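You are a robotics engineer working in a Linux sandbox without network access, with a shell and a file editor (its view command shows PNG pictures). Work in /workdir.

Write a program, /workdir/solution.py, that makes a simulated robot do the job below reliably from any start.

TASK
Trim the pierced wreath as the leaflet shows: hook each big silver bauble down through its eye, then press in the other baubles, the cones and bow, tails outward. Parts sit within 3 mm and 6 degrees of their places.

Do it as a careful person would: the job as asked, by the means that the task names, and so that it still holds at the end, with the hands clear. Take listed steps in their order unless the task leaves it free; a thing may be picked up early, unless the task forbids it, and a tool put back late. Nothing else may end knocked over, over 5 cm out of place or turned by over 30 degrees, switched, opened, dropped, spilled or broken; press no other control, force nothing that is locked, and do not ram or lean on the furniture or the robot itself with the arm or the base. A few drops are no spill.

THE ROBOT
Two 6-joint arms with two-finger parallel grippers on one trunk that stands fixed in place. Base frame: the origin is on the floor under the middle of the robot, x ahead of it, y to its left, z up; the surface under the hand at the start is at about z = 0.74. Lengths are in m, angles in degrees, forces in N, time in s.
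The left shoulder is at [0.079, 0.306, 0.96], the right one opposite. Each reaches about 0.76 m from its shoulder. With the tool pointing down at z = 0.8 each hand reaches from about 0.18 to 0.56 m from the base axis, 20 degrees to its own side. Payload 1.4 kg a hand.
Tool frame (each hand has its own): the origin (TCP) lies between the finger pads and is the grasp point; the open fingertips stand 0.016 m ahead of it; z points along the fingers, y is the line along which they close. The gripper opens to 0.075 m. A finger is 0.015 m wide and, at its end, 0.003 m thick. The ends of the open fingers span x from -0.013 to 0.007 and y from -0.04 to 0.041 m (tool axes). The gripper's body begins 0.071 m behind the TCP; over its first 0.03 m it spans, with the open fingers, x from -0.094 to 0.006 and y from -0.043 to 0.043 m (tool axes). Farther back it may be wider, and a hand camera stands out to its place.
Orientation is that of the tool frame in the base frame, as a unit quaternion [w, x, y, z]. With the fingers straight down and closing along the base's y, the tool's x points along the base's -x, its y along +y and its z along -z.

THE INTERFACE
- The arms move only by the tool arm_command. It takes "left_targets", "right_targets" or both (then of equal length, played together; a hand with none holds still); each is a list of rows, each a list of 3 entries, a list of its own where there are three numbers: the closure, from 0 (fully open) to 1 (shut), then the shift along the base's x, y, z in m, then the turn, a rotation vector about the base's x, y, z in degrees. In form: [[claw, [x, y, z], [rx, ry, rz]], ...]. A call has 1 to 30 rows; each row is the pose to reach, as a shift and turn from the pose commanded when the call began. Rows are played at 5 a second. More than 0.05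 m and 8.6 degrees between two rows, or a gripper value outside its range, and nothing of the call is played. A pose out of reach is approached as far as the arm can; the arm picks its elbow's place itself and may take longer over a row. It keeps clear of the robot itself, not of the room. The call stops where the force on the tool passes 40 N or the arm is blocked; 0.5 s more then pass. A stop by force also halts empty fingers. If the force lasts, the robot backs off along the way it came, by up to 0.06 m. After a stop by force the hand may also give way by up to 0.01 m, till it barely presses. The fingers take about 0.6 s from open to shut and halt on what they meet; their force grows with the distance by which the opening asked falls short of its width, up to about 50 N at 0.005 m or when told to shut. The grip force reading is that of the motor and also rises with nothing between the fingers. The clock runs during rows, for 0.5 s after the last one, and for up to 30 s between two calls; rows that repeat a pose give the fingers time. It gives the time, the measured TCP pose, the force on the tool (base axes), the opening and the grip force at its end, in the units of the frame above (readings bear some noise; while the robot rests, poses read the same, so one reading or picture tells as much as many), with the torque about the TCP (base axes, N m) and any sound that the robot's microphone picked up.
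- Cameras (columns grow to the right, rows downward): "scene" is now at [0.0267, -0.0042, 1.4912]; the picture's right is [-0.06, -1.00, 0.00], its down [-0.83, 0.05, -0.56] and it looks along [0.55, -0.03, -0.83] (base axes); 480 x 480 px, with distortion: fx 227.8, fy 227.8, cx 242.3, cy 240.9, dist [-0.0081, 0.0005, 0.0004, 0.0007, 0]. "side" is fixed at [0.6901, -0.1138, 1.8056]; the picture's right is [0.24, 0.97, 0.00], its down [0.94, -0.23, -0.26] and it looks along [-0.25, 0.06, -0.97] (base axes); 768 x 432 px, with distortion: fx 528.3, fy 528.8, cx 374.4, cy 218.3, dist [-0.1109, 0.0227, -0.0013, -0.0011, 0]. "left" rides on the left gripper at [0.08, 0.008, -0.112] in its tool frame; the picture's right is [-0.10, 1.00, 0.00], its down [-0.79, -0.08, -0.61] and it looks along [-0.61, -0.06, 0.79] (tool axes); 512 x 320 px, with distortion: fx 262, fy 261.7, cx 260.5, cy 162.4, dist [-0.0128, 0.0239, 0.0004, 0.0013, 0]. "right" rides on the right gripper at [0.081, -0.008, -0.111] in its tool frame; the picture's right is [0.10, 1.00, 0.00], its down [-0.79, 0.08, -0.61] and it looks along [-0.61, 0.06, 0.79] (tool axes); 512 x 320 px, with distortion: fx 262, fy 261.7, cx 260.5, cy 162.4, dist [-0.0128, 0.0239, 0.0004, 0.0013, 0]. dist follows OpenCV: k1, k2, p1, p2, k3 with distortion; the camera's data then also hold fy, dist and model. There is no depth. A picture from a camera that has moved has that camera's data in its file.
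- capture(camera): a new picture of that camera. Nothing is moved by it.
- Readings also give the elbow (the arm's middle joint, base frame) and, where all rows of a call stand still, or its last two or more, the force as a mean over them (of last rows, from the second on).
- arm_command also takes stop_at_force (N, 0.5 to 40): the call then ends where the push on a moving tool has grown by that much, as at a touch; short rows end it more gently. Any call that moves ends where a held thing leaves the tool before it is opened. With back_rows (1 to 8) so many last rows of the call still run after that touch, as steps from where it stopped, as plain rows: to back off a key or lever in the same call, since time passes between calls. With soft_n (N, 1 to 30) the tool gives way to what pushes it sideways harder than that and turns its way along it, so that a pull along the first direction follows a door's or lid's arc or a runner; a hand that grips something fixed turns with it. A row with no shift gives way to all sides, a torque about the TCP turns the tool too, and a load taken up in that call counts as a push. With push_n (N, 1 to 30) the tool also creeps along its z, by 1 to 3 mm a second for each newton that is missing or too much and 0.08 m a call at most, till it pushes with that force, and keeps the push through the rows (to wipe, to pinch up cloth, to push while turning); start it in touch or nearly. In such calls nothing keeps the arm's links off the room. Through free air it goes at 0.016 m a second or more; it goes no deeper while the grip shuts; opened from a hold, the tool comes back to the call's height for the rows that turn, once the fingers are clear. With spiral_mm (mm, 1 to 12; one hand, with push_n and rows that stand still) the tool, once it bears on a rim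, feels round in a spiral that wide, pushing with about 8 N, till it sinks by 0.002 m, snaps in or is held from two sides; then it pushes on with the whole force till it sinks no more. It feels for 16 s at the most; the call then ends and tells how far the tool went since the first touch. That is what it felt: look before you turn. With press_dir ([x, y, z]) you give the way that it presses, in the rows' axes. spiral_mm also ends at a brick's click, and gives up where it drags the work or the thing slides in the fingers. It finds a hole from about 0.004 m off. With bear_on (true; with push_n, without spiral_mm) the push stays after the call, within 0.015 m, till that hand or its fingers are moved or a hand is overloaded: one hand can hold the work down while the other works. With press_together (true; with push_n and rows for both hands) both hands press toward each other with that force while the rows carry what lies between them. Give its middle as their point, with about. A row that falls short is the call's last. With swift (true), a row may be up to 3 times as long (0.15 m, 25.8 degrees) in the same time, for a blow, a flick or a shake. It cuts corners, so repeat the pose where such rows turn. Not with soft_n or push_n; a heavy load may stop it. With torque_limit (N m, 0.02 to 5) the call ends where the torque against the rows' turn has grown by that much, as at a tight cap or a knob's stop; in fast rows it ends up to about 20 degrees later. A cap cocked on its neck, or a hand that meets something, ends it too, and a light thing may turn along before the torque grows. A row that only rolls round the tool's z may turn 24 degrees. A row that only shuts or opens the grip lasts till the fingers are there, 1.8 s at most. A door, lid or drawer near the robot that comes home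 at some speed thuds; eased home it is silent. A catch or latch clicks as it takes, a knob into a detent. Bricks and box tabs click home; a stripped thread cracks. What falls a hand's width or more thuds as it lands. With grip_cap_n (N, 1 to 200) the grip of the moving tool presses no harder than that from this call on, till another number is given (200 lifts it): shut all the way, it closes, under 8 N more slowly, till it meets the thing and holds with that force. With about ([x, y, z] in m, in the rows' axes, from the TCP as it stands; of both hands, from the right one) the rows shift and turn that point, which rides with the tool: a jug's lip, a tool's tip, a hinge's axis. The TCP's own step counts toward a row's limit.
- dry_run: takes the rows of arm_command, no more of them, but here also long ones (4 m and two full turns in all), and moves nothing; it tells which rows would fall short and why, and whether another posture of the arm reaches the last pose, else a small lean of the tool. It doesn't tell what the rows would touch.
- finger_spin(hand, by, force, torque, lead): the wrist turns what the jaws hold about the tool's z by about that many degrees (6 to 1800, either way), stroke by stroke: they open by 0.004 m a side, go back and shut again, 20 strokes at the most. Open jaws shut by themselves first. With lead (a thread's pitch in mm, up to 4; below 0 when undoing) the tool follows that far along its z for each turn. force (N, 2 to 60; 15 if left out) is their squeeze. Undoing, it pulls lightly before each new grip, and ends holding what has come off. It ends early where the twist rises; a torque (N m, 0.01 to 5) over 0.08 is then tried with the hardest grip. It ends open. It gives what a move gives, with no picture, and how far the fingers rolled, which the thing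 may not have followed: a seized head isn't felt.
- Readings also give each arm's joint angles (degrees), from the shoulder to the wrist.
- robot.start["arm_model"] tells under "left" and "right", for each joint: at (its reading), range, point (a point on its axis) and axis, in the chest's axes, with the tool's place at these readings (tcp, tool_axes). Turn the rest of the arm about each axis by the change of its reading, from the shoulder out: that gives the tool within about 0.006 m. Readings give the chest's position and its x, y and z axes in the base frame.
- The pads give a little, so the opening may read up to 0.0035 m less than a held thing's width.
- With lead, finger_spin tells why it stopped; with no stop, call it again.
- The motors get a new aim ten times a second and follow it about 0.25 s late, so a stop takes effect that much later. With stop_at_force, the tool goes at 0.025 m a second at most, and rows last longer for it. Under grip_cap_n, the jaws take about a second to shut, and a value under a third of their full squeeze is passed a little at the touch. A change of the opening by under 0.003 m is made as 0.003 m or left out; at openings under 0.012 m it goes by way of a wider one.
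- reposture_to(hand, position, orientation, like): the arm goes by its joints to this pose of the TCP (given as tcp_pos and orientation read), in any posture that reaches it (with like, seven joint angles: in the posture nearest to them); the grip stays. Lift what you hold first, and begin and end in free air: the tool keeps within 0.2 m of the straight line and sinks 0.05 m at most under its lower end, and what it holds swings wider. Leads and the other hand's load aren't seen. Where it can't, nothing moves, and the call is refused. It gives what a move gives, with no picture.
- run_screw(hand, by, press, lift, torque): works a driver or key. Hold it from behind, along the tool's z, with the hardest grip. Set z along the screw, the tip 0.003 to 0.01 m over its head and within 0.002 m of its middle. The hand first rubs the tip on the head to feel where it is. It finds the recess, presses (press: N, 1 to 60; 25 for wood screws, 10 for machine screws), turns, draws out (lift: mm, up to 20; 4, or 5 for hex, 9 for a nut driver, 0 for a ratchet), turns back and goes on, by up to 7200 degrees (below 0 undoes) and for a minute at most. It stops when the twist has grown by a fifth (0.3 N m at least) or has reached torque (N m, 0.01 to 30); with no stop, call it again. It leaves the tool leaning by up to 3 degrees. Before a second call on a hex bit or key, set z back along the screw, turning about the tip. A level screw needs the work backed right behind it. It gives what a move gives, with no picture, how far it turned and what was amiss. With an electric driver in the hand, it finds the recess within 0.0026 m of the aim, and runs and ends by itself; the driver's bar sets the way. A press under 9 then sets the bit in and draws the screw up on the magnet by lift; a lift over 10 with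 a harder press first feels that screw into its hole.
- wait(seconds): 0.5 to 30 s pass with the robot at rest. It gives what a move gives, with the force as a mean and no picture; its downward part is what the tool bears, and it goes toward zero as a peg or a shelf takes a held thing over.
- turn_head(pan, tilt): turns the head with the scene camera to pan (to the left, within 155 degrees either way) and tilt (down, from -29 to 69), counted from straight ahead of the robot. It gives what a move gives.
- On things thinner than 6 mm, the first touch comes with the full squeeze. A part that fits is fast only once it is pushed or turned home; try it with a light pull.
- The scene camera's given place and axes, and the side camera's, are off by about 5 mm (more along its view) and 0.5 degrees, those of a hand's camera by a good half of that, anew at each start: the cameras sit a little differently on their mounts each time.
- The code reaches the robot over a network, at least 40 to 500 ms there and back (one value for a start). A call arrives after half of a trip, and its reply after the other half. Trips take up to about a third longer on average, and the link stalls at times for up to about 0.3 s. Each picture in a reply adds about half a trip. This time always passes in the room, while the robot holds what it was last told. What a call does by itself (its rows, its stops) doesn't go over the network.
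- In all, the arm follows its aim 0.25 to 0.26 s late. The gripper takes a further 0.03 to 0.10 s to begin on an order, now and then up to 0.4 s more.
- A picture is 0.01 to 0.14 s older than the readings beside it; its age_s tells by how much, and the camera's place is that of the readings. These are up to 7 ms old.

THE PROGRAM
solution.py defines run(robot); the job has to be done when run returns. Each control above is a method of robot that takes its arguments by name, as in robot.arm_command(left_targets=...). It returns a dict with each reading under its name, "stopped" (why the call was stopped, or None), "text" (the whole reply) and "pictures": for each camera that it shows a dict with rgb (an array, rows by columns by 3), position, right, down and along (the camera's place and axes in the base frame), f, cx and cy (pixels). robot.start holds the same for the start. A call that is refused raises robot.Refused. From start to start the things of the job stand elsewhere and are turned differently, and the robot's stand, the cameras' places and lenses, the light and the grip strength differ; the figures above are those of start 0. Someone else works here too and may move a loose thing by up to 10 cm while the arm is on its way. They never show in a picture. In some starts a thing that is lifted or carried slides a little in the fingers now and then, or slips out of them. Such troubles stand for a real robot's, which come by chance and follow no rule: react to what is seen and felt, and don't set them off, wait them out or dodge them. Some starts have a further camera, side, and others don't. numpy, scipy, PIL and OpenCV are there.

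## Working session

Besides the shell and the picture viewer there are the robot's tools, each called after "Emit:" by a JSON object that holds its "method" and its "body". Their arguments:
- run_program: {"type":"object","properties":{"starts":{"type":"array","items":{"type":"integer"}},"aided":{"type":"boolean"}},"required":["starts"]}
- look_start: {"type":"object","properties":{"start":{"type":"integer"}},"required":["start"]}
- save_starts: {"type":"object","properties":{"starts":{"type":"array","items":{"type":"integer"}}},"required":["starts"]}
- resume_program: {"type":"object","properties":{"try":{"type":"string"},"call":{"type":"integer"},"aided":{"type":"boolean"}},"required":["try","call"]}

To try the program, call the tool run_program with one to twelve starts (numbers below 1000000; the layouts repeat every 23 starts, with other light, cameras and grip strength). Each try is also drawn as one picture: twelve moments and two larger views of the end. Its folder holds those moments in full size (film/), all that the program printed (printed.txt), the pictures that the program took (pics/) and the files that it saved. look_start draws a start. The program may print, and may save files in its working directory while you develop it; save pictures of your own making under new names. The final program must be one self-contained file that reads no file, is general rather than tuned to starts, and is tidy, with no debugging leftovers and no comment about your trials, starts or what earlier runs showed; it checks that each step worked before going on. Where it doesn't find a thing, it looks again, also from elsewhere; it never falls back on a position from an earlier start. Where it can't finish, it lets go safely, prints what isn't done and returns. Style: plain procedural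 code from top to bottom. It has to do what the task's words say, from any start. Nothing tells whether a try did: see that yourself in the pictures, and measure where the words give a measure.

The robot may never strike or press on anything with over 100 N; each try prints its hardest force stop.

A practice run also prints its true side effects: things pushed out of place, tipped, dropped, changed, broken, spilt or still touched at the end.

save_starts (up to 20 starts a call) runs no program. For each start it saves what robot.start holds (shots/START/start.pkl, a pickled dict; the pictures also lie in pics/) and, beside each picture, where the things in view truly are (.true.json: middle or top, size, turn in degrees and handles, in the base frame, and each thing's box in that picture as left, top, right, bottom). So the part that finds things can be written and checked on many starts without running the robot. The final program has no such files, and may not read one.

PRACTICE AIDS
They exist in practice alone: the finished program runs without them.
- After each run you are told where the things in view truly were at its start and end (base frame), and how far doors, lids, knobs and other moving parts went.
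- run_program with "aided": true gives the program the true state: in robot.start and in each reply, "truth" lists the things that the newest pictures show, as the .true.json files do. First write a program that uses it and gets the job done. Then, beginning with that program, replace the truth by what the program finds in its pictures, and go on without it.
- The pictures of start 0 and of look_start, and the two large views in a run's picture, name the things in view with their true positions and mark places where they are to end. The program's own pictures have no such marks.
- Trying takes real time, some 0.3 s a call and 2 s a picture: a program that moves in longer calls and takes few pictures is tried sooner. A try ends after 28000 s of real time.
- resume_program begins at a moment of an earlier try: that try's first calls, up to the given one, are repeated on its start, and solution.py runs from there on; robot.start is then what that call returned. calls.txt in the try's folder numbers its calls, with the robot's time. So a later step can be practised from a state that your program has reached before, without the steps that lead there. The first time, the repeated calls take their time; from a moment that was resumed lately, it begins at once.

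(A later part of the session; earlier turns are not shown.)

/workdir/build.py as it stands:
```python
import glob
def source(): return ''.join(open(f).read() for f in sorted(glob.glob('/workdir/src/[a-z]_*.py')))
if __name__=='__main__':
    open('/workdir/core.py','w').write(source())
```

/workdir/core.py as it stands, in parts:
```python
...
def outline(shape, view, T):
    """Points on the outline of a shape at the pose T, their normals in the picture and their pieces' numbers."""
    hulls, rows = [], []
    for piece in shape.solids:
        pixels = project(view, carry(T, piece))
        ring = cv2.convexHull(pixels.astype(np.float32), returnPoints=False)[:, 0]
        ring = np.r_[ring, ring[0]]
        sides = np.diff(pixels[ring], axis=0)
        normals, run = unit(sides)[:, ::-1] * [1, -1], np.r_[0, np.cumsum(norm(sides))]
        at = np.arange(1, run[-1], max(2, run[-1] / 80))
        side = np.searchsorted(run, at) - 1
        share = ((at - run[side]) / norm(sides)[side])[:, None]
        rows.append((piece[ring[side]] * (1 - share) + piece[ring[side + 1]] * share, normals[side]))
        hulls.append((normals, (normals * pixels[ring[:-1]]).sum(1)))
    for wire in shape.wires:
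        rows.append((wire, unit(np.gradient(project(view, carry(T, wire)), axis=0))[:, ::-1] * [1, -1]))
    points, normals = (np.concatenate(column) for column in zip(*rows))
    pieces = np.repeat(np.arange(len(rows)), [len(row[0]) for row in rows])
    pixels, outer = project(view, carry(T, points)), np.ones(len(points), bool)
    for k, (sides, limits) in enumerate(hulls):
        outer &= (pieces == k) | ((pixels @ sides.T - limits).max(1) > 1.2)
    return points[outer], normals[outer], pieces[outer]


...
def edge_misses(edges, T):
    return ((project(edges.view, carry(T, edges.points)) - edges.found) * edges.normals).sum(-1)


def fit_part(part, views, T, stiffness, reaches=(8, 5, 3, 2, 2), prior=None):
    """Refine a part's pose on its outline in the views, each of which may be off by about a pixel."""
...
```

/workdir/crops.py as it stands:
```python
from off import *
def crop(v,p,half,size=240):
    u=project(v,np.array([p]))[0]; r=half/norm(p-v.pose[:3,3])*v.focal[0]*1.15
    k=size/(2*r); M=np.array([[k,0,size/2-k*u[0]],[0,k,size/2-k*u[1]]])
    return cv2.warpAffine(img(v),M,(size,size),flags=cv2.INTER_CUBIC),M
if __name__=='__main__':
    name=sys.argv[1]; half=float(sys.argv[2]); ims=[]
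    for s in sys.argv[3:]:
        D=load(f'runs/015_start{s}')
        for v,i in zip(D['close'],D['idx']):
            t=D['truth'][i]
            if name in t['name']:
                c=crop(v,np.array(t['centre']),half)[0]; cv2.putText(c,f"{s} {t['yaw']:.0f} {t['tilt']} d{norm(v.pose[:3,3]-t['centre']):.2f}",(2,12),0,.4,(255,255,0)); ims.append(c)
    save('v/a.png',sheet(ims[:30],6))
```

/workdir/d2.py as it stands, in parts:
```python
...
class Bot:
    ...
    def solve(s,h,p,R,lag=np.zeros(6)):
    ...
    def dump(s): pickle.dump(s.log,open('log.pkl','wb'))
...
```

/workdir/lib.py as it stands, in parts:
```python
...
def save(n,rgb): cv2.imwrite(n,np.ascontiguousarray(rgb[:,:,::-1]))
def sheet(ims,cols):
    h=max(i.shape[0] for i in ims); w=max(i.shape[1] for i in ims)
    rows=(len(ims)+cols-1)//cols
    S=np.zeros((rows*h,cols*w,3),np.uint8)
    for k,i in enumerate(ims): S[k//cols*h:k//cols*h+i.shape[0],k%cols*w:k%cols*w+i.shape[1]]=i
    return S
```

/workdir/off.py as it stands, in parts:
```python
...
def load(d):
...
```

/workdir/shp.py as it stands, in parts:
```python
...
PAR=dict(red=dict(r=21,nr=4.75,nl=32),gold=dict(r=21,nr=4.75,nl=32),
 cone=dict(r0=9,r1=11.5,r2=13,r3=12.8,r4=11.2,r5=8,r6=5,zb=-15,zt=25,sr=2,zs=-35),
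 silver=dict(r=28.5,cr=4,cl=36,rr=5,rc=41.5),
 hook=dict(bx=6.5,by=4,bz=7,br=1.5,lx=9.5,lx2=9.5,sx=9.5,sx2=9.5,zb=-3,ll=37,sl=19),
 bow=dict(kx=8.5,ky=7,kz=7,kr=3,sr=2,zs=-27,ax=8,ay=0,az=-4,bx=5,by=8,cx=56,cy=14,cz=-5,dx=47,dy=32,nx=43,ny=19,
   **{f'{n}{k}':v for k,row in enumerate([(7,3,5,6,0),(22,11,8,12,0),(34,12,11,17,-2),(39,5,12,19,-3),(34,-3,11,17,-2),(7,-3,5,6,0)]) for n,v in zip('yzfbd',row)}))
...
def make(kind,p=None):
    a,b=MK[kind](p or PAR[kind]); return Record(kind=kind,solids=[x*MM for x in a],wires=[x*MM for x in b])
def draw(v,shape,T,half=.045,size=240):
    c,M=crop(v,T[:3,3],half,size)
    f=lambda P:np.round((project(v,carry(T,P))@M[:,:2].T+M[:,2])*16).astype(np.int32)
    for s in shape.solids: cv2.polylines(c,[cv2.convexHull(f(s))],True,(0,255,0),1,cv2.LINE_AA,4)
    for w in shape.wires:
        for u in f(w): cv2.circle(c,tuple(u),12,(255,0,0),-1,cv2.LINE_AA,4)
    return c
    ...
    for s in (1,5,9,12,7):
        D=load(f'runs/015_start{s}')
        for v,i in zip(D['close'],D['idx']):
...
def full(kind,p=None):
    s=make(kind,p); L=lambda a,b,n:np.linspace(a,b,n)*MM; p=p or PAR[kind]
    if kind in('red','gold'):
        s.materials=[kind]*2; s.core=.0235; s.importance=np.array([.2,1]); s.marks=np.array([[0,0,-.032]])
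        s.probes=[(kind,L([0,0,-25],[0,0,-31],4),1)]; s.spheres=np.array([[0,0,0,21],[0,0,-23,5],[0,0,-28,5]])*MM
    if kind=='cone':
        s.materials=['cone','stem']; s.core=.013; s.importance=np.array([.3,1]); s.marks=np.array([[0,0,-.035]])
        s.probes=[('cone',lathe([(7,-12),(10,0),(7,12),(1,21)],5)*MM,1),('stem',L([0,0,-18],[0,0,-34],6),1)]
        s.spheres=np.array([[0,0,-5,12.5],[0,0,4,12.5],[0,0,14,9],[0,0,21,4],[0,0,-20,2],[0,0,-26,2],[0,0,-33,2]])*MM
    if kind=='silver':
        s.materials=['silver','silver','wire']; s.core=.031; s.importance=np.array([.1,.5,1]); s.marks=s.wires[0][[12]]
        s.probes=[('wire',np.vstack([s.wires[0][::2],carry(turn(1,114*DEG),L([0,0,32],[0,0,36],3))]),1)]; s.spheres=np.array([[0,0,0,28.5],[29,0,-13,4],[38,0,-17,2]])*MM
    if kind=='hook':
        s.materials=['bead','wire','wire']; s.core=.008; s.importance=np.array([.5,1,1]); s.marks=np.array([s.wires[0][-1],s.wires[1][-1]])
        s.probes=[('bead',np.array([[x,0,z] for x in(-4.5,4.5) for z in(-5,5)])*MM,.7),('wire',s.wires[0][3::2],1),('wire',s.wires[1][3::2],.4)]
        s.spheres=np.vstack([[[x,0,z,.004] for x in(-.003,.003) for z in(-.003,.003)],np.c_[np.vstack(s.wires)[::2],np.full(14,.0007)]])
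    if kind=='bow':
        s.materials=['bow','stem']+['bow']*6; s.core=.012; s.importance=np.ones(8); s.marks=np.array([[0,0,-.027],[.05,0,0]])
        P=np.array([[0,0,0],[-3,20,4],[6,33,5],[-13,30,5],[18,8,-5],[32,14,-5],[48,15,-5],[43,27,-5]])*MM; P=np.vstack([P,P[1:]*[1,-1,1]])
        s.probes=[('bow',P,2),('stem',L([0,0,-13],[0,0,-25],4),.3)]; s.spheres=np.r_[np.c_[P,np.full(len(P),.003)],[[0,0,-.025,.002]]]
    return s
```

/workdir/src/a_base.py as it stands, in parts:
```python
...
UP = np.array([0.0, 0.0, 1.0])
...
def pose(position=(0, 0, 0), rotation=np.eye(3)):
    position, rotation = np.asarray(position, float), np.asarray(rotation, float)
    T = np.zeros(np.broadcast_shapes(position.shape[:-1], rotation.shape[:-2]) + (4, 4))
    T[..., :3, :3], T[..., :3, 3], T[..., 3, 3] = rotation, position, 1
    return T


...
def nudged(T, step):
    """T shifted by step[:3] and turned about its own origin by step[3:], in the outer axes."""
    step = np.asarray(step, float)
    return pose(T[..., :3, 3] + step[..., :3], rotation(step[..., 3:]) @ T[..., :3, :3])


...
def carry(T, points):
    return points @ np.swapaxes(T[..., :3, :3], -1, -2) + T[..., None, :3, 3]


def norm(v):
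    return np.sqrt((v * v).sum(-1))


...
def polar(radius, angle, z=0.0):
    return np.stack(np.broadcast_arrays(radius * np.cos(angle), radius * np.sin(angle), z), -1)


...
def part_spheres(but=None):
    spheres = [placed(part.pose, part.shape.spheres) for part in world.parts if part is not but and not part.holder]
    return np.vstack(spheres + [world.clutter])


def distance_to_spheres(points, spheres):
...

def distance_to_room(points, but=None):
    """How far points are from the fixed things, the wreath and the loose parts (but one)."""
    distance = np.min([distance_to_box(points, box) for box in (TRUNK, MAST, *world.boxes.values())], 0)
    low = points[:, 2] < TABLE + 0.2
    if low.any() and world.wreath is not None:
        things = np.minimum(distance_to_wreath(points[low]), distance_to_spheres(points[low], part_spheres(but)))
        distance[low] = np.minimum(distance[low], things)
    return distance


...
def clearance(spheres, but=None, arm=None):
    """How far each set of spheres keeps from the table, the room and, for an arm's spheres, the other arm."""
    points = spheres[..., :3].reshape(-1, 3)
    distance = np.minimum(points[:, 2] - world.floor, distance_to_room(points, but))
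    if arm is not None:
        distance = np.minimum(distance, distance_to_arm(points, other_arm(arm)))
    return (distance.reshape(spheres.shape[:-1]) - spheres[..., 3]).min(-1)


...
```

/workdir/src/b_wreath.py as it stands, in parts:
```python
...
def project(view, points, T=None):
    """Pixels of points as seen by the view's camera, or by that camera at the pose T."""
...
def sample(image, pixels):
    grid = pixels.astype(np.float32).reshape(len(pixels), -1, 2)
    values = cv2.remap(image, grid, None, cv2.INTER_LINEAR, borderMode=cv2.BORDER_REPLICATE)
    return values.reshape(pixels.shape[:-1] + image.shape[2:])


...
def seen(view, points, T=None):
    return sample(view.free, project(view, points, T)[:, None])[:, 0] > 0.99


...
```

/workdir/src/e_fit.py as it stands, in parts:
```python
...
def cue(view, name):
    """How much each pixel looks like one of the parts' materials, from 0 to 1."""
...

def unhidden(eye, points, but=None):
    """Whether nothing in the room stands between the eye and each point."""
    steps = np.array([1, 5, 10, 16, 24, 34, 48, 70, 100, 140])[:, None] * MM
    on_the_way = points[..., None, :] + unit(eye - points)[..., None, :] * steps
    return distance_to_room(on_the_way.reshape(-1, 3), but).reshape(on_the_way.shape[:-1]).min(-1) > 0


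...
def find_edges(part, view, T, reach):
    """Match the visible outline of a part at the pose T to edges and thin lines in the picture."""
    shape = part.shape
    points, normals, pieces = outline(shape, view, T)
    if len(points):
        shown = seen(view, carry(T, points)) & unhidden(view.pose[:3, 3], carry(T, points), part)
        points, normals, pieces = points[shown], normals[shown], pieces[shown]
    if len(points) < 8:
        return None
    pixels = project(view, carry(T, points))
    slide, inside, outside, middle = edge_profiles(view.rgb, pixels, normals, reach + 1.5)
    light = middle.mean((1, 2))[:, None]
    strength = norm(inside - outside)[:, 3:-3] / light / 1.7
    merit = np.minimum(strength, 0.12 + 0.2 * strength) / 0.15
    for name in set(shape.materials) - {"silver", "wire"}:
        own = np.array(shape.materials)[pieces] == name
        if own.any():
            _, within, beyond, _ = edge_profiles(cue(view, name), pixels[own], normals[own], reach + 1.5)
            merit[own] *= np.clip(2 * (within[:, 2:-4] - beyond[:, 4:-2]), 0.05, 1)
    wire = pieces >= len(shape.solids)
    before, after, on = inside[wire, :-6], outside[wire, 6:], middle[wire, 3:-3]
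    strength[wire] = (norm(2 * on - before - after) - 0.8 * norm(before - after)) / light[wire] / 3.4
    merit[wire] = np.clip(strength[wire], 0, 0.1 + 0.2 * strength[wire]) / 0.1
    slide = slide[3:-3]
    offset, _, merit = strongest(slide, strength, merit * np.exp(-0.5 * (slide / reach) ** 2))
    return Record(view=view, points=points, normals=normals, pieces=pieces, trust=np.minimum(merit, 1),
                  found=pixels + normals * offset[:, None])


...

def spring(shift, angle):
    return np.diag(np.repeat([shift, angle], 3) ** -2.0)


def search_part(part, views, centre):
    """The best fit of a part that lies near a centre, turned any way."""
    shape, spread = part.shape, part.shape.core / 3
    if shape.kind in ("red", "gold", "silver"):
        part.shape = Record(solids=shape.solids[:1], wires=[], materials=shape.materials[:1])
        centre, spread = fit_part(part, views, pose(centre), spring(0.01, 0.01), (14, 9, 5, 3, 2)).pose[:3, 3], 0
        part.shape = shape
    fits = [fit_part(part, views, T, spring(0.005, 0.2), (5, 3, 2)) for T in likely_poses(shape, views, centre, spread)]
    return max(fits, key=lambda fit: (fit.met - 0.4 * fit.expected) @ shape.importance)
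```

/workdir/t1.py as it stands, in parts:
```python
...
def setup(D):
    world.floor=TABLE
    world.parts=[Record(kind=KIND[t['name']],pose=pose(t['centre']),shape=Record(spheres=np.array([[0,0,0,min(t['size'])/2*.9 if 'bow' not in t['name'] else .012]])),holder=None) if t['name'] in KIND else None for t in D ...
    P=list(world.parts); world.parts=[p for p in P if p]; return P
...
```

View /workdir/v/a.png

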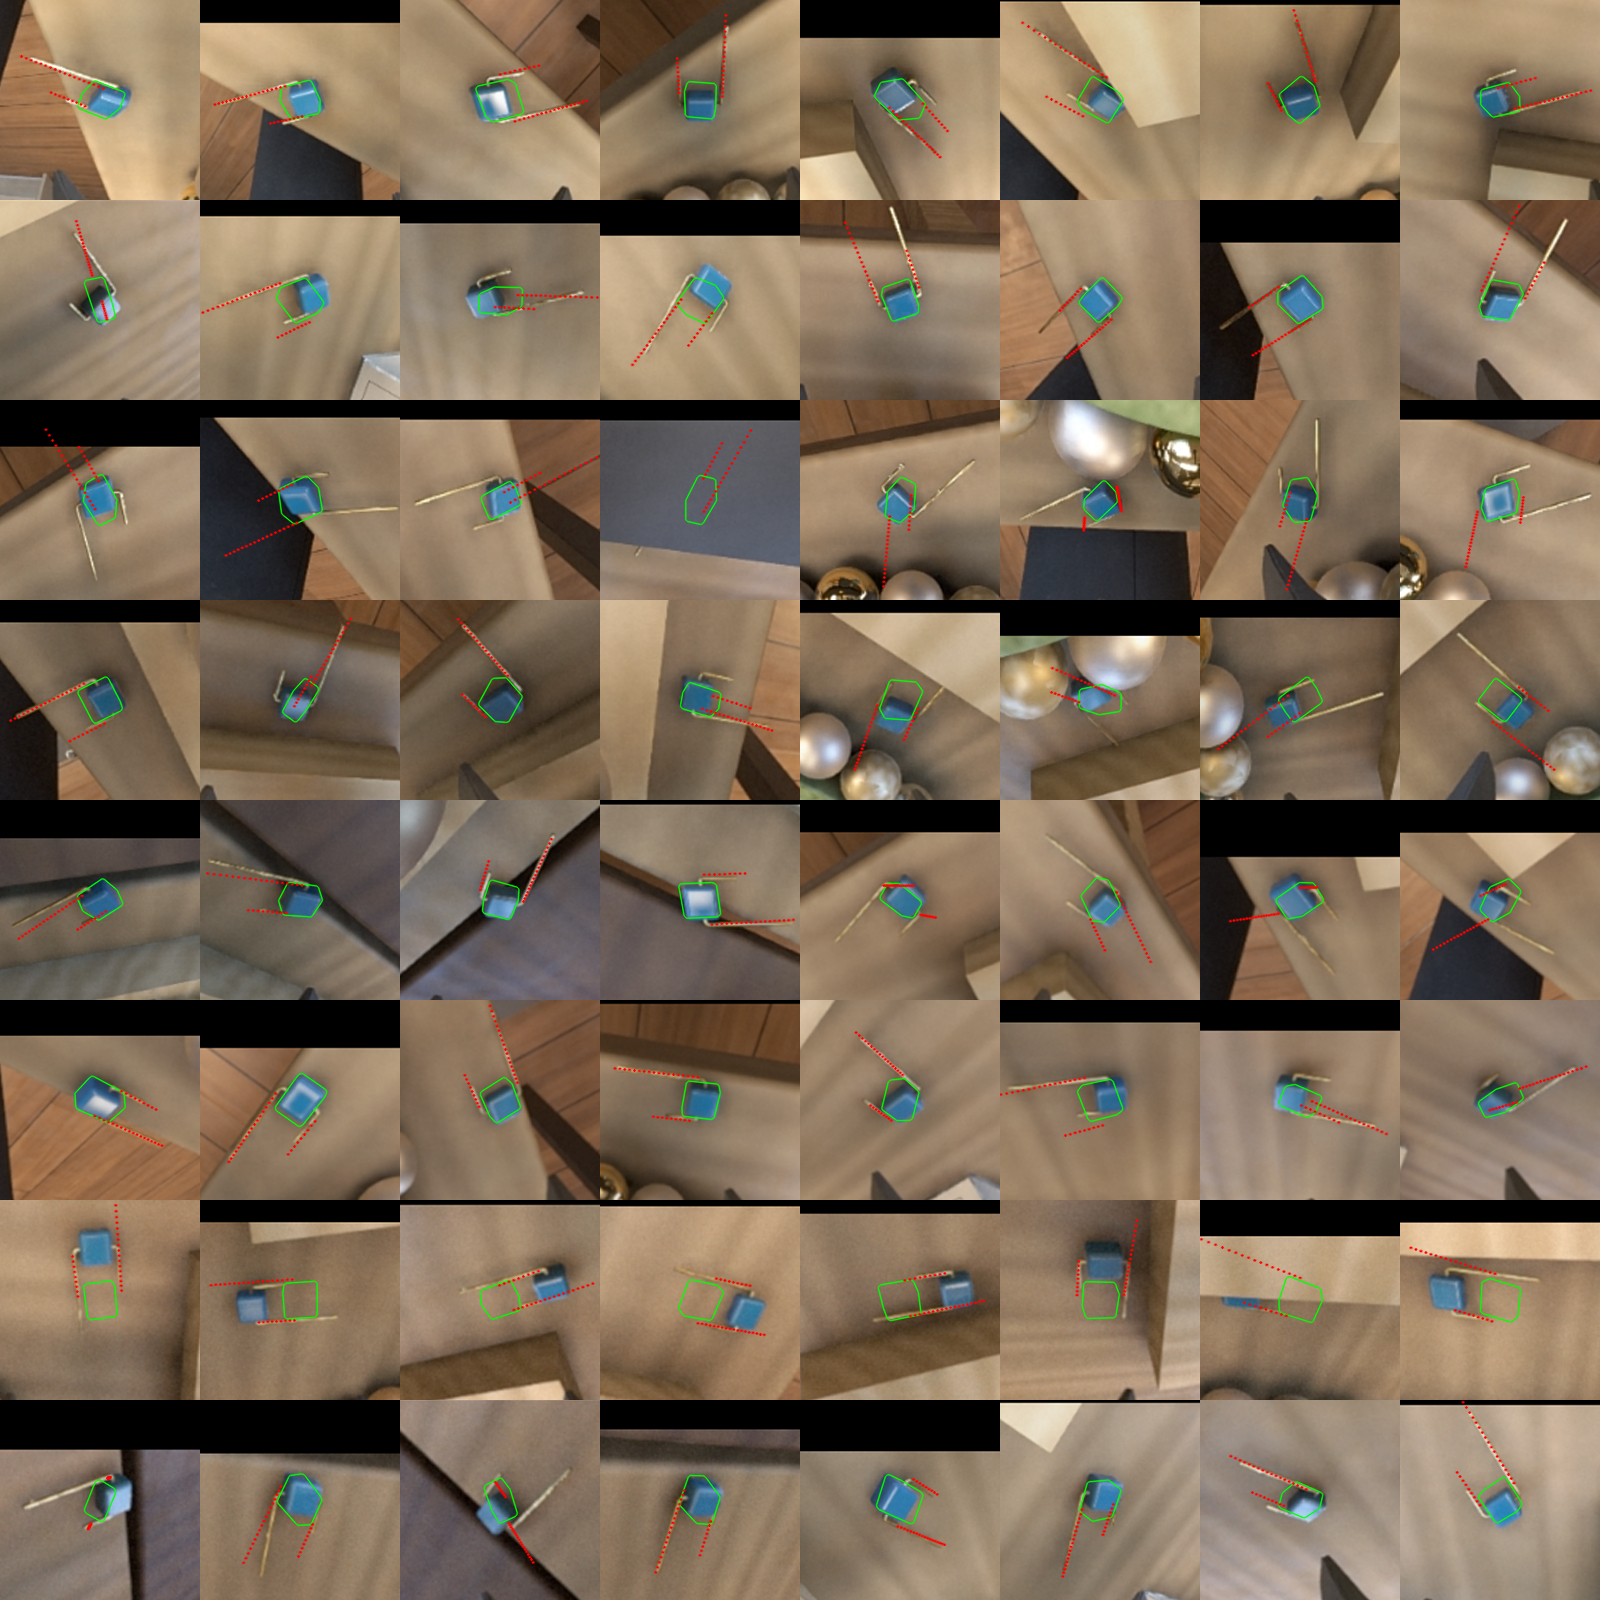

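```bash
cd /workdir && python3 - <<'EOF'
s=open('src/e_fit.py').read()
s=s.replace('''def spring(''','''def votes(shape, views, centres):
    """How well a blob of the shape's colour and size shows at each centre, over the views that can see it."""
    around = polar(1, np.arange(8) * np.pi / 4)[:, :2]
    total, count = np.zeros((2, len(centres)))
    for view in views:
        pixels, distance = project(view, centres), norm(centres - view.pose[:3, 3])
        shown = seen(view, centres)
        if shown.any():
            shown[shown] = unhidden(view.pose[:3, 3], centres[shown] + UP * shape.core / 2, fixed_only=True)
        offsets = around * (shape.core * view.focal[0] / distance)[:, None, None]
        likeness = cv2.GaussianBlur(cue(view, shape.materials[0]), (0, 0), 1.5)
        inner, middle, outer = (sample(likeness, pixels[:, None] + k * offsets).mean(1) for k in (0.3, 0.65, 1.5))
        weight = shown * np.minimum(0.3 / distance, 1.5) ** 2
        total, count = total + weight * ((inner + middle) / 2 - shape.apart * outer), count + weight
    return total / (count + 0.3)


def grid(low, high, cell):
    return np.stack(np.meshgrid(*map(np.arange, low, high, [cell] * 3), indexing="ij"), -1).reshape(-1, 3)


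def spring(''')
s=s.replace('''    shape, spread = part.shape, part.shape.core / 3
''','''    shape, spread = part.shape, part.shape.core / 4
    for span in (0.024, 0.006):
        centres = grid(centre - span, centre + span, span / 6)
        centre = centres[votes(shape, views, centres).argmax()]
''')
s=s.replace('def unhidden(eye, points, but=None):','def unhidden(eye, points, spheres):')
s=s.replace('"""Whether nothing in the room stands','"""Whether none of the spheres and no fixed thing stands')
s=s.replace('reshape(-1, 3), but).reshape','reshape(-1, 3), spheres).reshape')
s=s.replace('fixed_only=True','world.clutter').replace('carry(T, points), part)','carry(T, points), part_spheres(part))')
open('src/e_fit.py','w').write(s)
s=open('src/a_base.py').read()
s=s.replace('def distance_to_room(points, but=None):','def distance_to_room(points, spheres):').replace('the wreath and the loose parts (but one)."""','the wreath and the given spheres."""').replace('distance_to_spheres(points[low], part_spheres(but))','distance_to_spheres(points[low], spheres)').replace('distance_to_room(points, but)','distance_to_room(points, part_spheres(but))')
open('src/a_base.py','w').write(s)
s=open('shp.py').read()
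s=s.replace("    if kind in('red','gold'):\n","    s.apart=0 if kind=='bow' else .7\n    if kind in('red','gold'):\n")
s=s.replace("hook=dict(bx=6.5,by=4,bz=7,br=1.5,lx=9.5,lx2=9.5,sx=9.5,sx2=9.5,zb=-3,ll=37,sl=19)","hook=dict(bx=5.7,by=4,bz=5.7,br=1.5,lx=8,lx2=8,sx=8,sx2=8,zb=-3,ll=37,sl=16)")
open('shp.py','w').write(s)
EOF
python3 build.py; python3 t1.py hook
```

```text
1 3 hook tilt 90/90.0 [12.56 -9.54  3.29] [111  66  22] [160  67  31] 0.4s
1 6 hook tilt 90/87.8 [  8.23 -14.2    2.67] [106  59  17] [150  69  34] 0.4s
1 9 hook tilt 90/91.3 [15.65  5.15  2.03] [100  64  23] [154  69  32] 0.4s
2 3 hook tilt 90/86.7 [15.48  6.8   5.38] [94 61 22] [147  66  32] 0.3s
2 6 hook tilt 90/91.2 [-15.27   1.7    4.09] [72 47  6] [121  53  23] 0.3s
2 9 hook tilt 90/91.5 [  7.41 -14.04   3.78] [102  67  19] [149  68  31] 0.4s
5 3 hook tilt 90/89.1 [14.14 -1.32  4.28] [101  67  17] [149  69  33] 0.4s
5 6 hook tilt 90/87.6 [  1.3  -17.36   3.05] [98 54 23] [130  64  30] 0.3s
5 9 hook tilt 90/90.5 [14.19  6.31  3.31] [107  65  18] [160  68  32] 0.4s
7 3 hook tilt 90/86.4 [-3.95 15.77  5.47] [124  61  30] [163  69  34] 0.4s
7 6 hook tilt 90/88.9 [-1.78 15.67  3.6 ] [129  56  18] [164  67  34] 0.4s
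7 9 hook tilt 90/89.5 [14.69 -1.4   3.7 ] [108  60  15] [154  68  28] 0.4s
9 3 hook tilt 90/89.0 [-16.81  -0.45   3.41] [121  46  19] [154  68  33] 0.4s
9 6 hook tilt 90/89.3 [-18.98   1.44   2.92] [82 44 19] [151  52  31] 0.4s
9 9 hook tilt 90/91.9 [-2.32 19.26  3.96] [106  68  21] [171  68  32] 0.4s
10 3 hook tilt 90/88.4 [-4.39 12.75  3.07] [119  54  26] [163  68  31] 0.4s
10 6 hook tilt 90/87.0 [16.51 -4.    3.06] [72 49 17] [130  52  29] 0.4s
10 9 hook tilt 90/88.6 [-12.31   4.11   3.66] [103  45  16] [163  52  21] 0.4s
12 3 hook tilt 90/90.9 [-15.53  -2.98   3.16] [60 33  0] [95 39  0] 0.4s
12 6 hook tilt 90/96.8 [ -1.13 -12.61   2.29] [112  47  20] [156  71  33] 0.4s
12 9 hook tilt 90/89.9 [ 9.56 -5.83  4.04] [112  61  13] [152  68  32] 0.4s
20 1 hook tilt 29/27.8 [ 9.47  2.9  16.4 ] [112  34  27] [154  47  32] 0.4s
20 8 hook tilt 90/89.5 [  5.57 -11.51   3.48] [116  65  19] [156  70  36] 0.4s
20 11 hook tilt 90/91.6 [17.37  0.49  4.15] [111  64  19] [155  68  33] 0.4s
```

View /workdir/v/a.png

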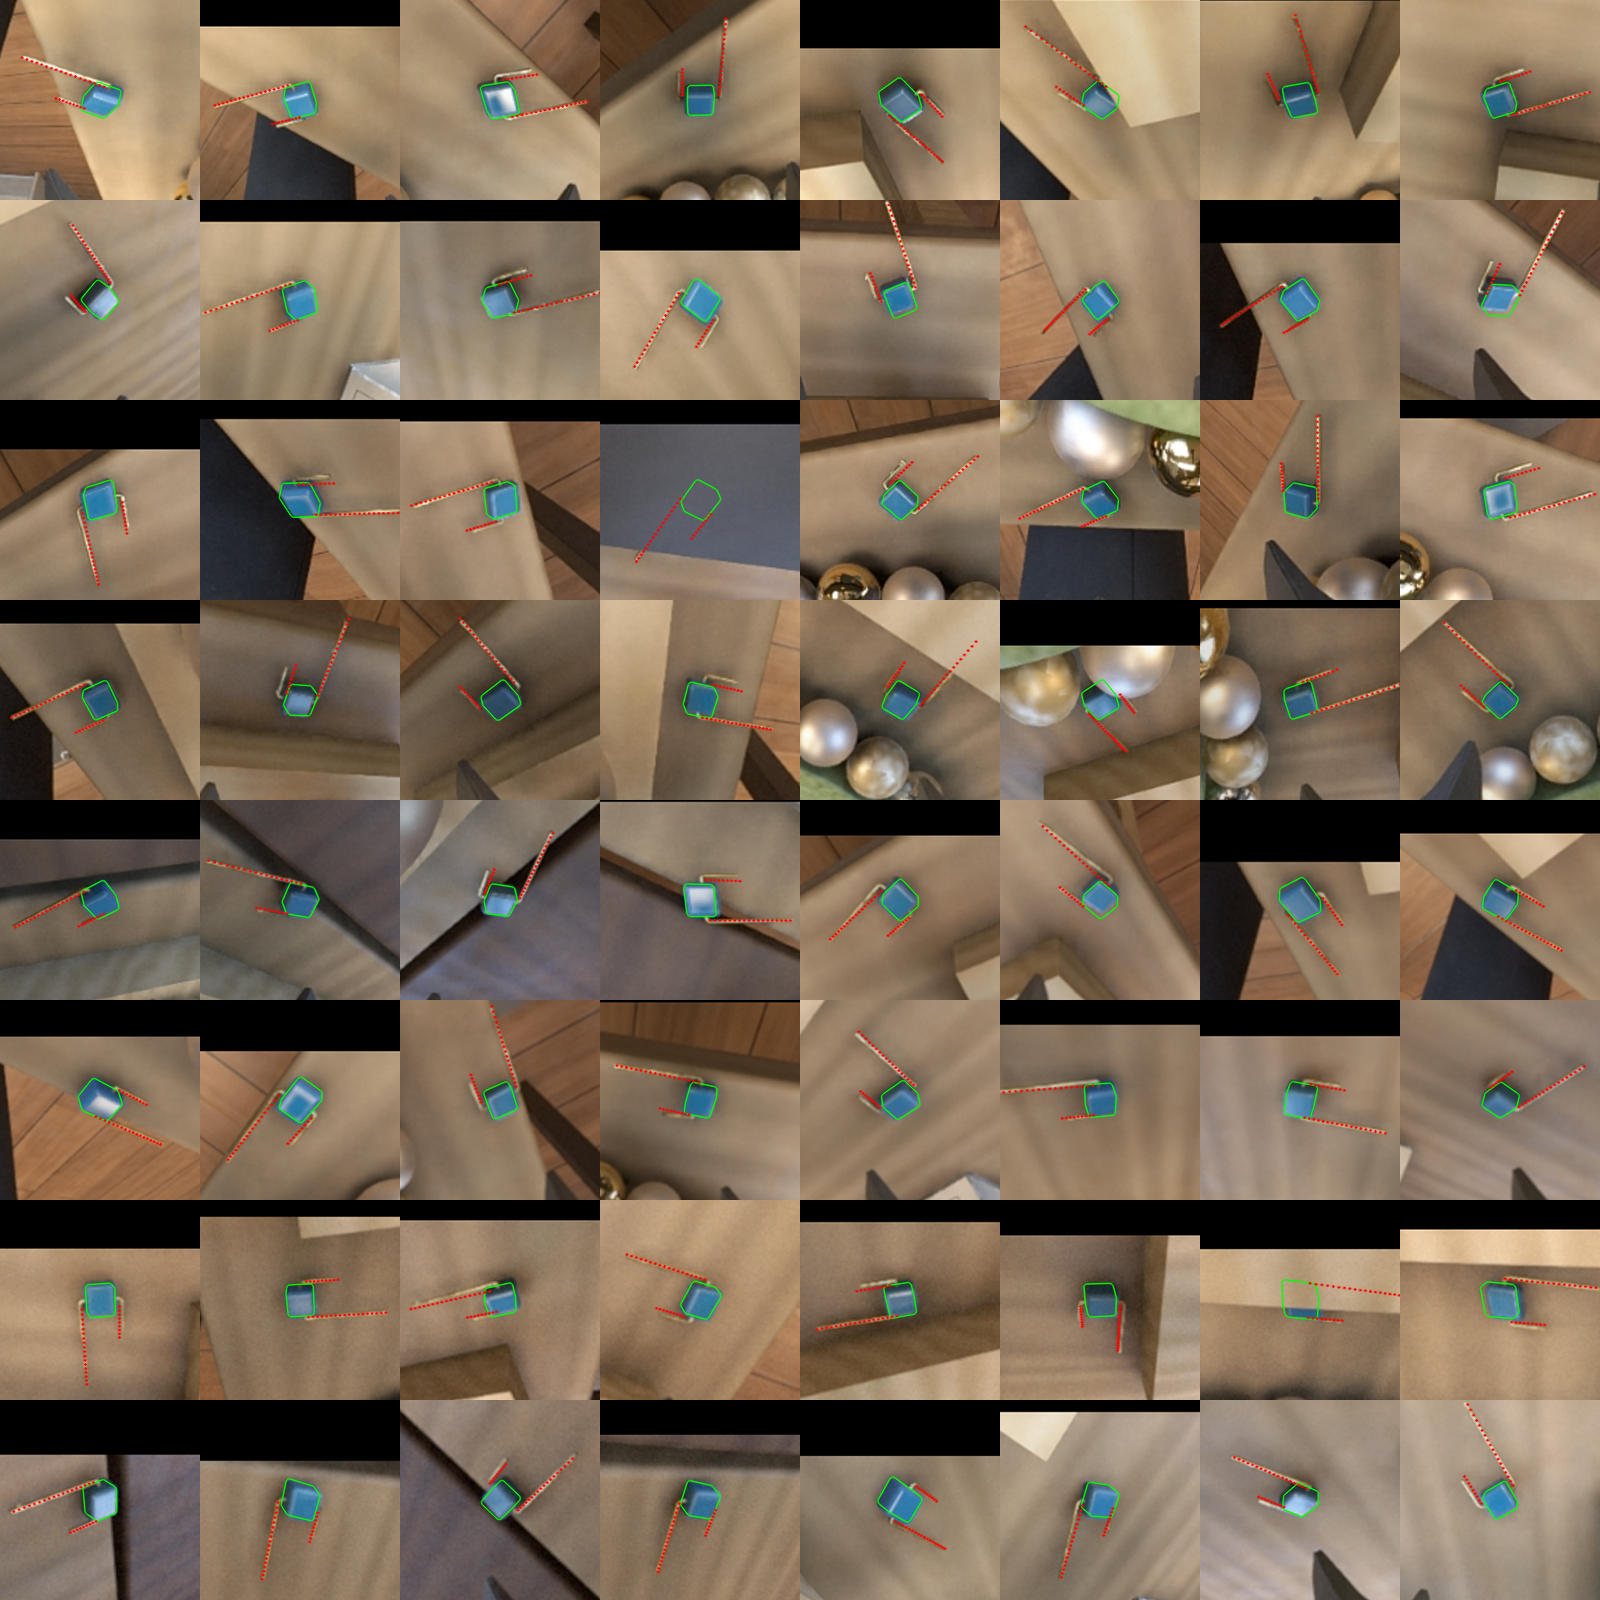

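```bash
cd /workdir && cat > t2.py <<'EOF'
# adjust the shapes' dimensions on all close-ups
from t1 import *
import inspect,shp,json,os
kind=sys.argv[1]; frozen=sys.argv[2].split(',') if len(sys.argv)>2 else []
src=inspect.getsource(C.outline).replace('carry(T, piece)','carry(T, piece[:,:3])').replace('carry(T, wire)','carry(T, wire[:,:3])').replace('carry(T, points)','carry(T, points[:,:3])')
ns=dict(vars(C)); exec(src,ns); out2=ns['outline']
F=pickle.load(open(f'v/fit_{kind}.pkl','rb')); DD={s:None for s,i in F}
items=[]
for s in DD:
    D=load(f'runs/015_start{s}'); P=setup(D); W=dict(vars(world))
    for (s2,i),T in F.items():
        if s2==s: items.append([W,P[i],[v for v,k in zip(D['close'],D['idx']) if k==i],T,D['truth'][i]])
p=dict(PAR[kind]); keys=[k for k in p if k not in frozen]; p0=dict(p)
for it in range(8):
    sh=full(kind,p); ds=[make(kind,{**p,k:p[k]+.01}) for k in keys]
    aug=Record(solids=[np.hstack([a]+[(d.solids[j]-a)/.01 for d in ds]) for j,a in enumerate(sh.solids)],wires=[np.hstack([a]+[(d.wires[j]-a)/.01 for d in ds]) for j,a in enumerate(sh.wires)])
    N=np.eye(len(keys))/3**2; g=np.array([p[k]-p0[k] for k in keys])/3**2; met=exp=0; sl=[]; res=[]; dz=[]
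    for item in items:
        W,part,V,T,t=item; vars(world).update(W); old=part.shape; part.shape=sh; reach=4 if it<3 else 2.5
        f=fit_part(part,V,T,spring(.005,.2),(reach,reach)); T=item[3]=f.pose; part.shape=old; met+=f.met; exp+=f.expected; sl+=list(f.slips); dz.append(T[2,3]-t['centre'][2])
        n=len(keys)+6+2*len(f.matches); H=np.zeros((n,n)); b=np.zeros(n)
        for m,e in enumerate(f.matches):
            A=out2(aug,e.view,e.pose if hasattr(e,'pose') else T)[0]
            j=norm(e.points[:,None]-A[None,:,:3]).argmin(1); dP=A[j,3:].reshape(len(j),-1,3)
            m0=edge_misses(e,T); pts=e.points; J=np.zeros((len(j),n))
            J[:,len(keys):len(keys)+6]=(edge_misses(e,nudged(T,SMALL_STEPS))[1:]-m0).T/1e-5
            for k in range(len(keys)): e.points=pts+dP[:,k]*.01; J[:,k]=(edge_misses(e,T)-m0)/.01
            J[:,len(keys)+6+2*m:][:,:2]=e.normals; w=e.trust/(1+(2.5*e.miss/reach)**2); H+=J.T*w@J; b+=J.T*w@m0; res+=list(e.miss[e.trust>.2])
        K=len(keys); H[K:,K:]+=np.diag(np.r_[[.005**-2]*3,[.2**-2]*3,[1/.64]*(n-K-6)])
        X=np.linalg.solve(H[K:,K:],np.c_[H[K:,:K],b[K:]]); N+=H[:K,:K]-H[:K,K:]@X[:,:K]; g+=b[:K]-H[:K,K:]@X[:,K]
    d=-np.linalg.solve(N,g)
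    for k,x in zip(keys,d): p[k]+=float(np.clip(x*1.3,-2,2))
    print(it,met/np.maximum(exp,1),'slip',np.std(sl).round(2),'res',np.median(np.abs(res)).round(2),'dz',np.median(dz)*1e3)
print({k:round(v,2) for k,v in p.items()}); print('sd',{k:round(float(x),2) for k,x in zip(keys,np.sqrt(np.diag(np.linalg.inv(N))))})
json.dump(p,open(f'v/par_{kind}.json','w'))
sh=full(kind,p)
save('v/a.png',sheet([draw(v,sh,T,{'hook':.04,'bow':.06,'silver':.05}.get(kind,.04),320) for W,part,V,T,t in items for v in V][:20],5))
EOF
cat >> shp.py <<'EOF'
import os,json
for k in PAR:
    if os.path.exists(f'/workdir/v/par_{k}.json'): PAR[k].update(json.load(open(f'/workdir/v/par_{k}.json')))
EOF
python3 t2.py hook zb,ll,sl
```

```text
0 [0.72 0.85 0.37] slip 0.62 res 0.62 dz 3.6478530695481792
1 [0.76 0.93 0.86] slip 0.6 res 0.35 dz 3.4171339327665473
2 [0.78 0.93 0.87] slip 0.59 res 0.3 dz 3.251338059756026
3 [0.8  0.95 0.87] slip 0.56 res 0.26 dz 3.1617060238197103
4 [0.8  0.95 0.86] slip 0.56 res 0.24 dz 3.0260366110945736
5 [0.8  0.95 0.87] slip 0.56 res 0.23 dz 3.006077498646509
6 [0.8  0.95 0.87] slip 0.56 res 0.23 dz 3.0070627436645236
7 [0.8  0.95 0.87] slip 0.56 res 0.23 dz 3.0051589121431466
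{'bx': 6.16, 'by': 3.95, 'bz': 6.18, 'br': 1.73, 'lx': 9.02, 'lx2': 8.94, 'sx': 8.95, 'sx2': 8.93, 'zb': -3, 'll': 37, 'sl': 16}
sd {'bx': 0.03, 'by': 0.06, 'bz': 0.03, 'br': 0.11, 'lx': 0.04, 'lx2': 0.19, 'sx': 0.06, 'sx2': 0.1}
```

View /workdir/v/a.png

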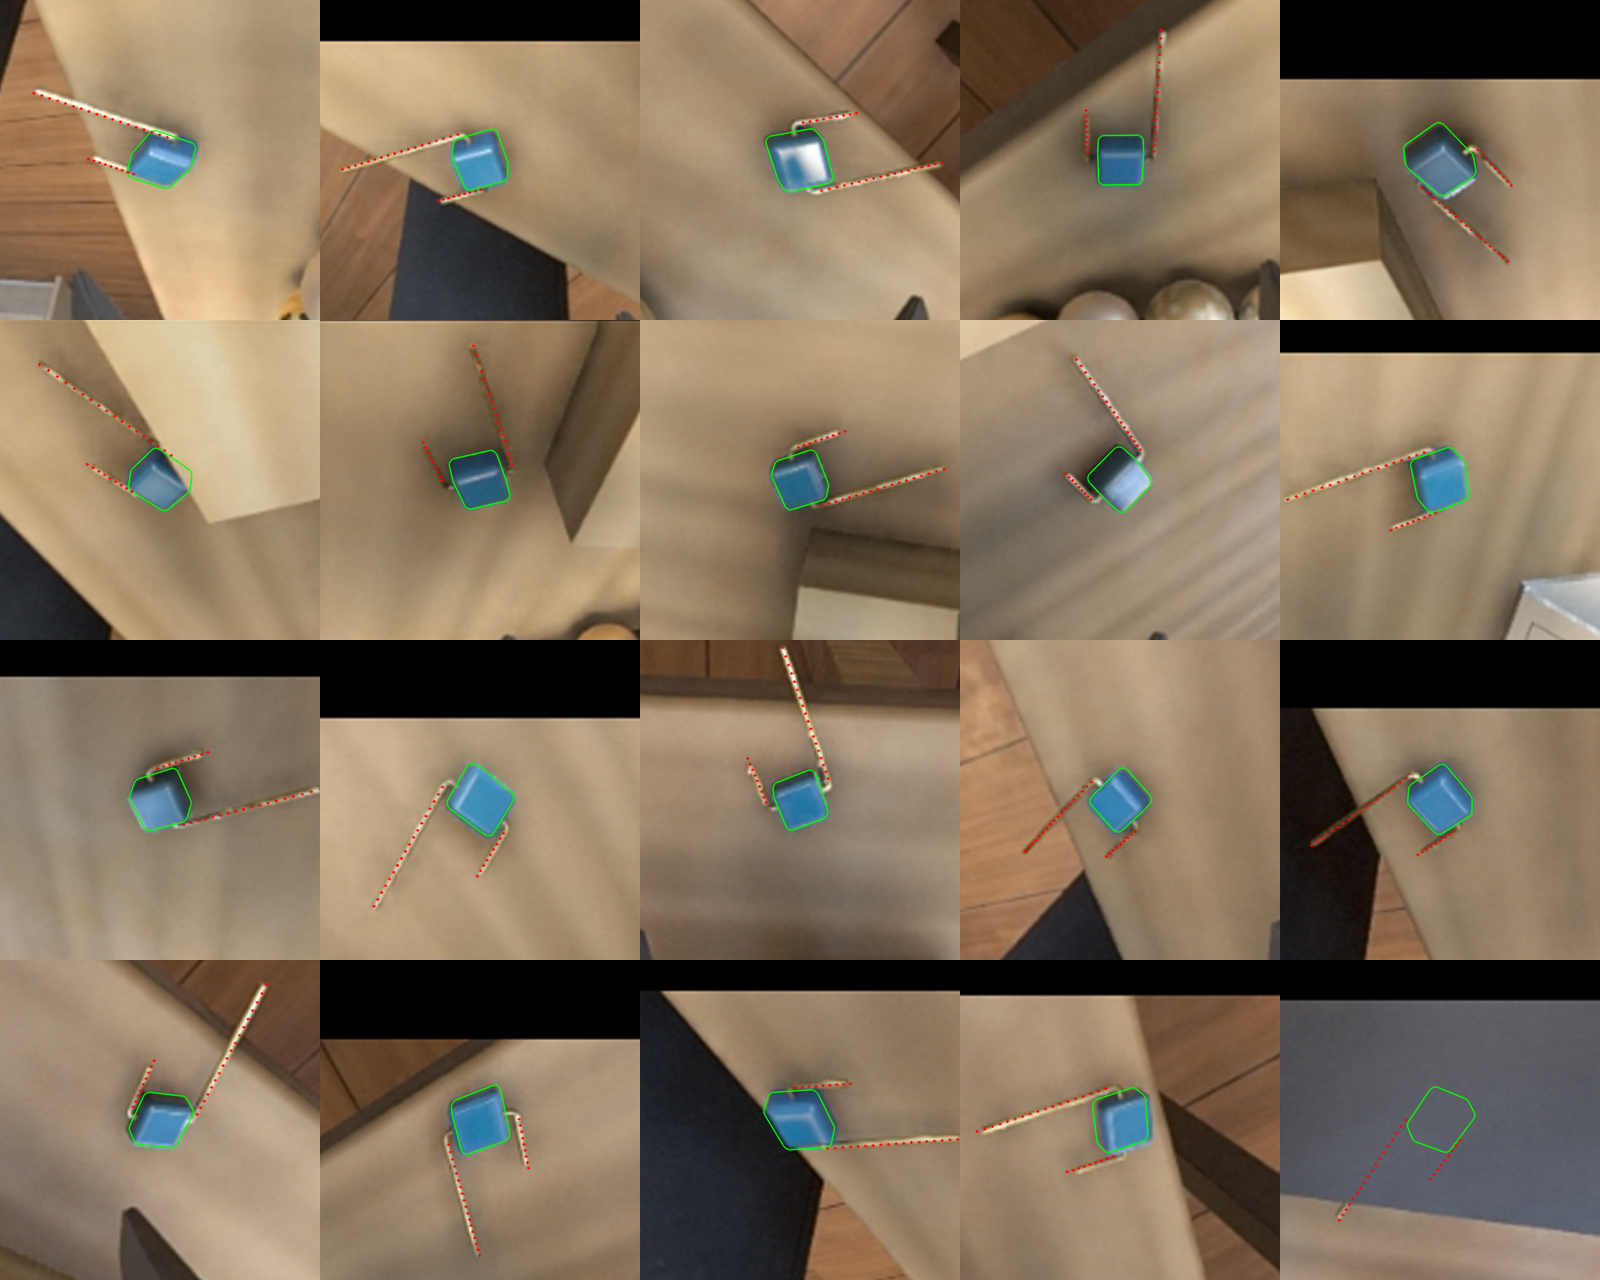

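```bash
cd /workdir && python3 t1.py red,gold | cut -c1-110; cp v/a.png v/b.png; python3 t1.py cone
```

```text
1 4 red tilt 68/153.5 [ 6.72 -2.5   0.82] [65 10] [146  35] 0.1s
1 5 gold tilt 58/57.7 [-4.29 -1.13  5.55] [134   6] [149  15] 0.2s
1 7 red tilt 122/159.2 [ 14.54   0.13 -13.69] [31 17] [83 33] 0.2s
1 8 gold tilt 0/88.4 [ 1.49 -1.52  8.77] [140   6] [152  15] 0.2s
1 10 red tilt 58/91.1 [ 2.79 -2.19  2.19] [55  8] [148  18] 0.2s
1 11 gold tilt 58/66.1 [-2.    1.12  6.33] [137   2] [154  18] 0.2s
2 4 red tilt 58/61.1 [ 4.58 -2.6  -0.64] [63 33] [125  34] 0.2s
2 5 gold tilt 58/42.0 [-5.55 -2.25  5.59] [143   0] [154  12] 0.2s
2 7 red tilt 58/160.9 [-2.37 -1.45 -2.27] [68 10] [142  17] 0.2s
2 8 gold tilt 57/57.7 [-0.55  2.36  4.26] [110  24] [140  44] 0.2s
2 10 red tilt 0/133.4 [3.52 2.31 3.2 ] [61 13] [153  19] 0.2s
2 11 gold tilt 58/54.6 [-3.37 -7.66  5.54] [126   0] [134   0] 0.2s
5 4 red tilt 98/101.9 [-5.5  -7.38  0.05] [41 21] [111  26] 0.2s
5 5 gold tilt 58/53.4 [-2.79 -7.99  5.81] [141  25] [146  49] 0.2s
5 7 red tilt 0/17.7 [-2.43  0.88  4.72] [79  0] [155   0] 0.2s
5 8 gold tilt 0/10.3 [-3.15 -2.24  8.23] [148   0] [154   0] 0.2s
5 10 red tilt 58/51.2 [ 3.05 -2.73  3.29] [47  0] [142   9] 0.2s
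5 11 gold tilt 58/62.0 [ 0.49 -0.64  6.55] [112   1] [152   8] 0.2s
7 4 red tilt 58/149.2 [ 5.06  0.59 -1.95] [62 11] [145  19] 0.2s
7 5 gold tilt 0/20.4 [-1.23 -0.9   8.75] [152   0] [160   0] 0.2s
7 7 red tilt 128/135.2 [ 0.62  2.05 -4.99] [61 24] [133  53] 0.2s
7 8 gold tilt 58/38.2 [-5.36 -0.55  6.17] [132   0] [148   0] 0.2s
7 10 red tilt 58/56.9 [-2.99  3.91  4.84] [77  4] [148  14] 0.2s
7 11 gold tilt 57/54.2 [ 3.25 -3.24  6.95] [126  30] [147  55] 0.2s
9 4 red tilt 58/172.0 [-1.43 -3.35  0.31] [72 12] [126  17] 0.2s
9 5 gold tilt 58/48.6 [3.92 1.05 6.09] [134  21] [146  48] 0.2s
9 7 red tilt 0/30.7 [-0.63  0.74  7.25] [77  0] [160   0] 0.2s
9 8 gold tilt 58/51.1 [-0.6  -5.47  6.48] [131  17] [149  33] 0.2s
9 10 red tilt 58/55.4 [-4.26 -2.42  5.92] [58  9] [148  20] 0.2s
9 11 gold tilt 58/55.5 [-1.07  4.96  5.58] [123  26] [146  56] 0.2s
10 4 red tilt 58/46.1 [ -2.1  -11.1    3.77] [65  2] [142   3] 0.2s
10 5 gold tilt 58/67.0 [-1.63 -5.62  4.94] [137   5] [151  10] 0.2s
10 7 red tilt 0/23.1 [ 0.08 -5.24  6.73] [108   0] [152   0] 0.2s
10 8 gold tilt 0/44.1 [-1.09 -4.44  8.22] [155   0] [160   0] 0.2s
10 10 red tilt 0/17.6 [-1.11 -1.69  5.84] [76  0] [149   0] 0.2s
10 11 gold tilt 58/56.0 [-5.46 -5.97  5.15] [146  13] [154  17] 0.2s
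12 4 red tilt 0/153.5 [2.83 2.93 2.93] [72 10] [152  18] 0.2s
12 5 gold tilt 60/59.5 [1.07 4.86 6.45] [120  26] [147  37] 0.2s
12 7 red tilt 58/70.8 [ 4.54 -5.53  0.42] [39 38] [146  58] 0.2s
12 8 gold tilt 0/19.3 [-0.85  2.21  8.19] [154   0] [160   0] 0.2s
12 10 red tilt 0/39.6 [-0.43 -0.51  5.52] [95  0] [154   0] 0.2s
12 11 gold tilt 58/56.2 [-4.17  0.43  5.83] [135  15] [148  18] 0.2s
20 9 red tilt 0/144.1 [3.58 2.86 5.39] [90  8] [152   9] 0.2s
20 10 gold tilt 58/57.4 [1.06 5.18 4.2 ] [125  28] [142  31] 0.2s
20 12 red tilt 0/19.9 [3.47 1.2  8.07] [103   0] [154   0] 0.2s
20 13 gold tilt 0/17.0 [3.16 1.63 7.32] [146   0] [153   0] 0.2s
20 14 red tilt 167/157.0 [  7.58   4.71 -12.07] [67 21] [132  23] 0.2s
20 15 gold tilt 58/56.7 [ 1.11 -3.57  5.84] [132  13] [144  14] 0.2s
1 12 cone tilt 6/12.2 [-0.31 -0.61  9.39] [158   1] [309   2] 0.4s
1 13 cone tilt 90/93.1 [ 5.24 -2.7   1.62] [106 120] [301 131] 0.4s
2 12 cone tilt 90/94.3 [ 4.64 -0.49  0.69] [85 71] [259 102] 0.3s
2 13 cone tilt 90/95.5 [ 0.77 -8.26  0.25] [94 73] [300  93] 0.4s
5 12 cone tilt 90/91.0 [-7.94 -7.44  2.88] [171  93] [287 101] 0.4s
5 13 cone tilt 90/89.5 [-4.28 -8.71  1.92] [216  82] [304  88] 0.4s
7 12 cone tilt 90/95.4 [ 3.89 -0.45  1.31] [105  88] [299  95] 0.4s
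7 13 cone tilt 90/89.9 [ 2.91 -3.5   2.86] [195 129] [303 129] 0.4s
9 12 cone tilt 90/89.7 [-6.45  1.47  2.6 ] [172  58] [235  78] 0.4s
9 13 cone tilt 90/83.3 [  7.48 -13.01  -5.27] [36  0] [129   0] 0.4s
10 12 cone tilt 90/91.0 [-6.45 -3.47  2.2 ] [170 107] [304 114] 0.4s
10 13 cone tilt 90/98.0 [ 2.7  -7.59 -1.46] [93 88] [302 114] 0.4s
12 12 cone tilt 90/89.5 [-0.06 -2.59  3.72] [156 102] [303 110] 0.4s
12 13 cone tilt 90/93.9 [4.3  2.54 1.13] [87 58] [219  73] 0.4s
20 16 cone tilt 90/89.9 [ 7.57 -0.44  3.67] [169  69] [250  73] 0.4s
20 17 cone tilt 90/90.3 [-0.1   2.33  2.29] [236  84] [280  84] 0.4s
```

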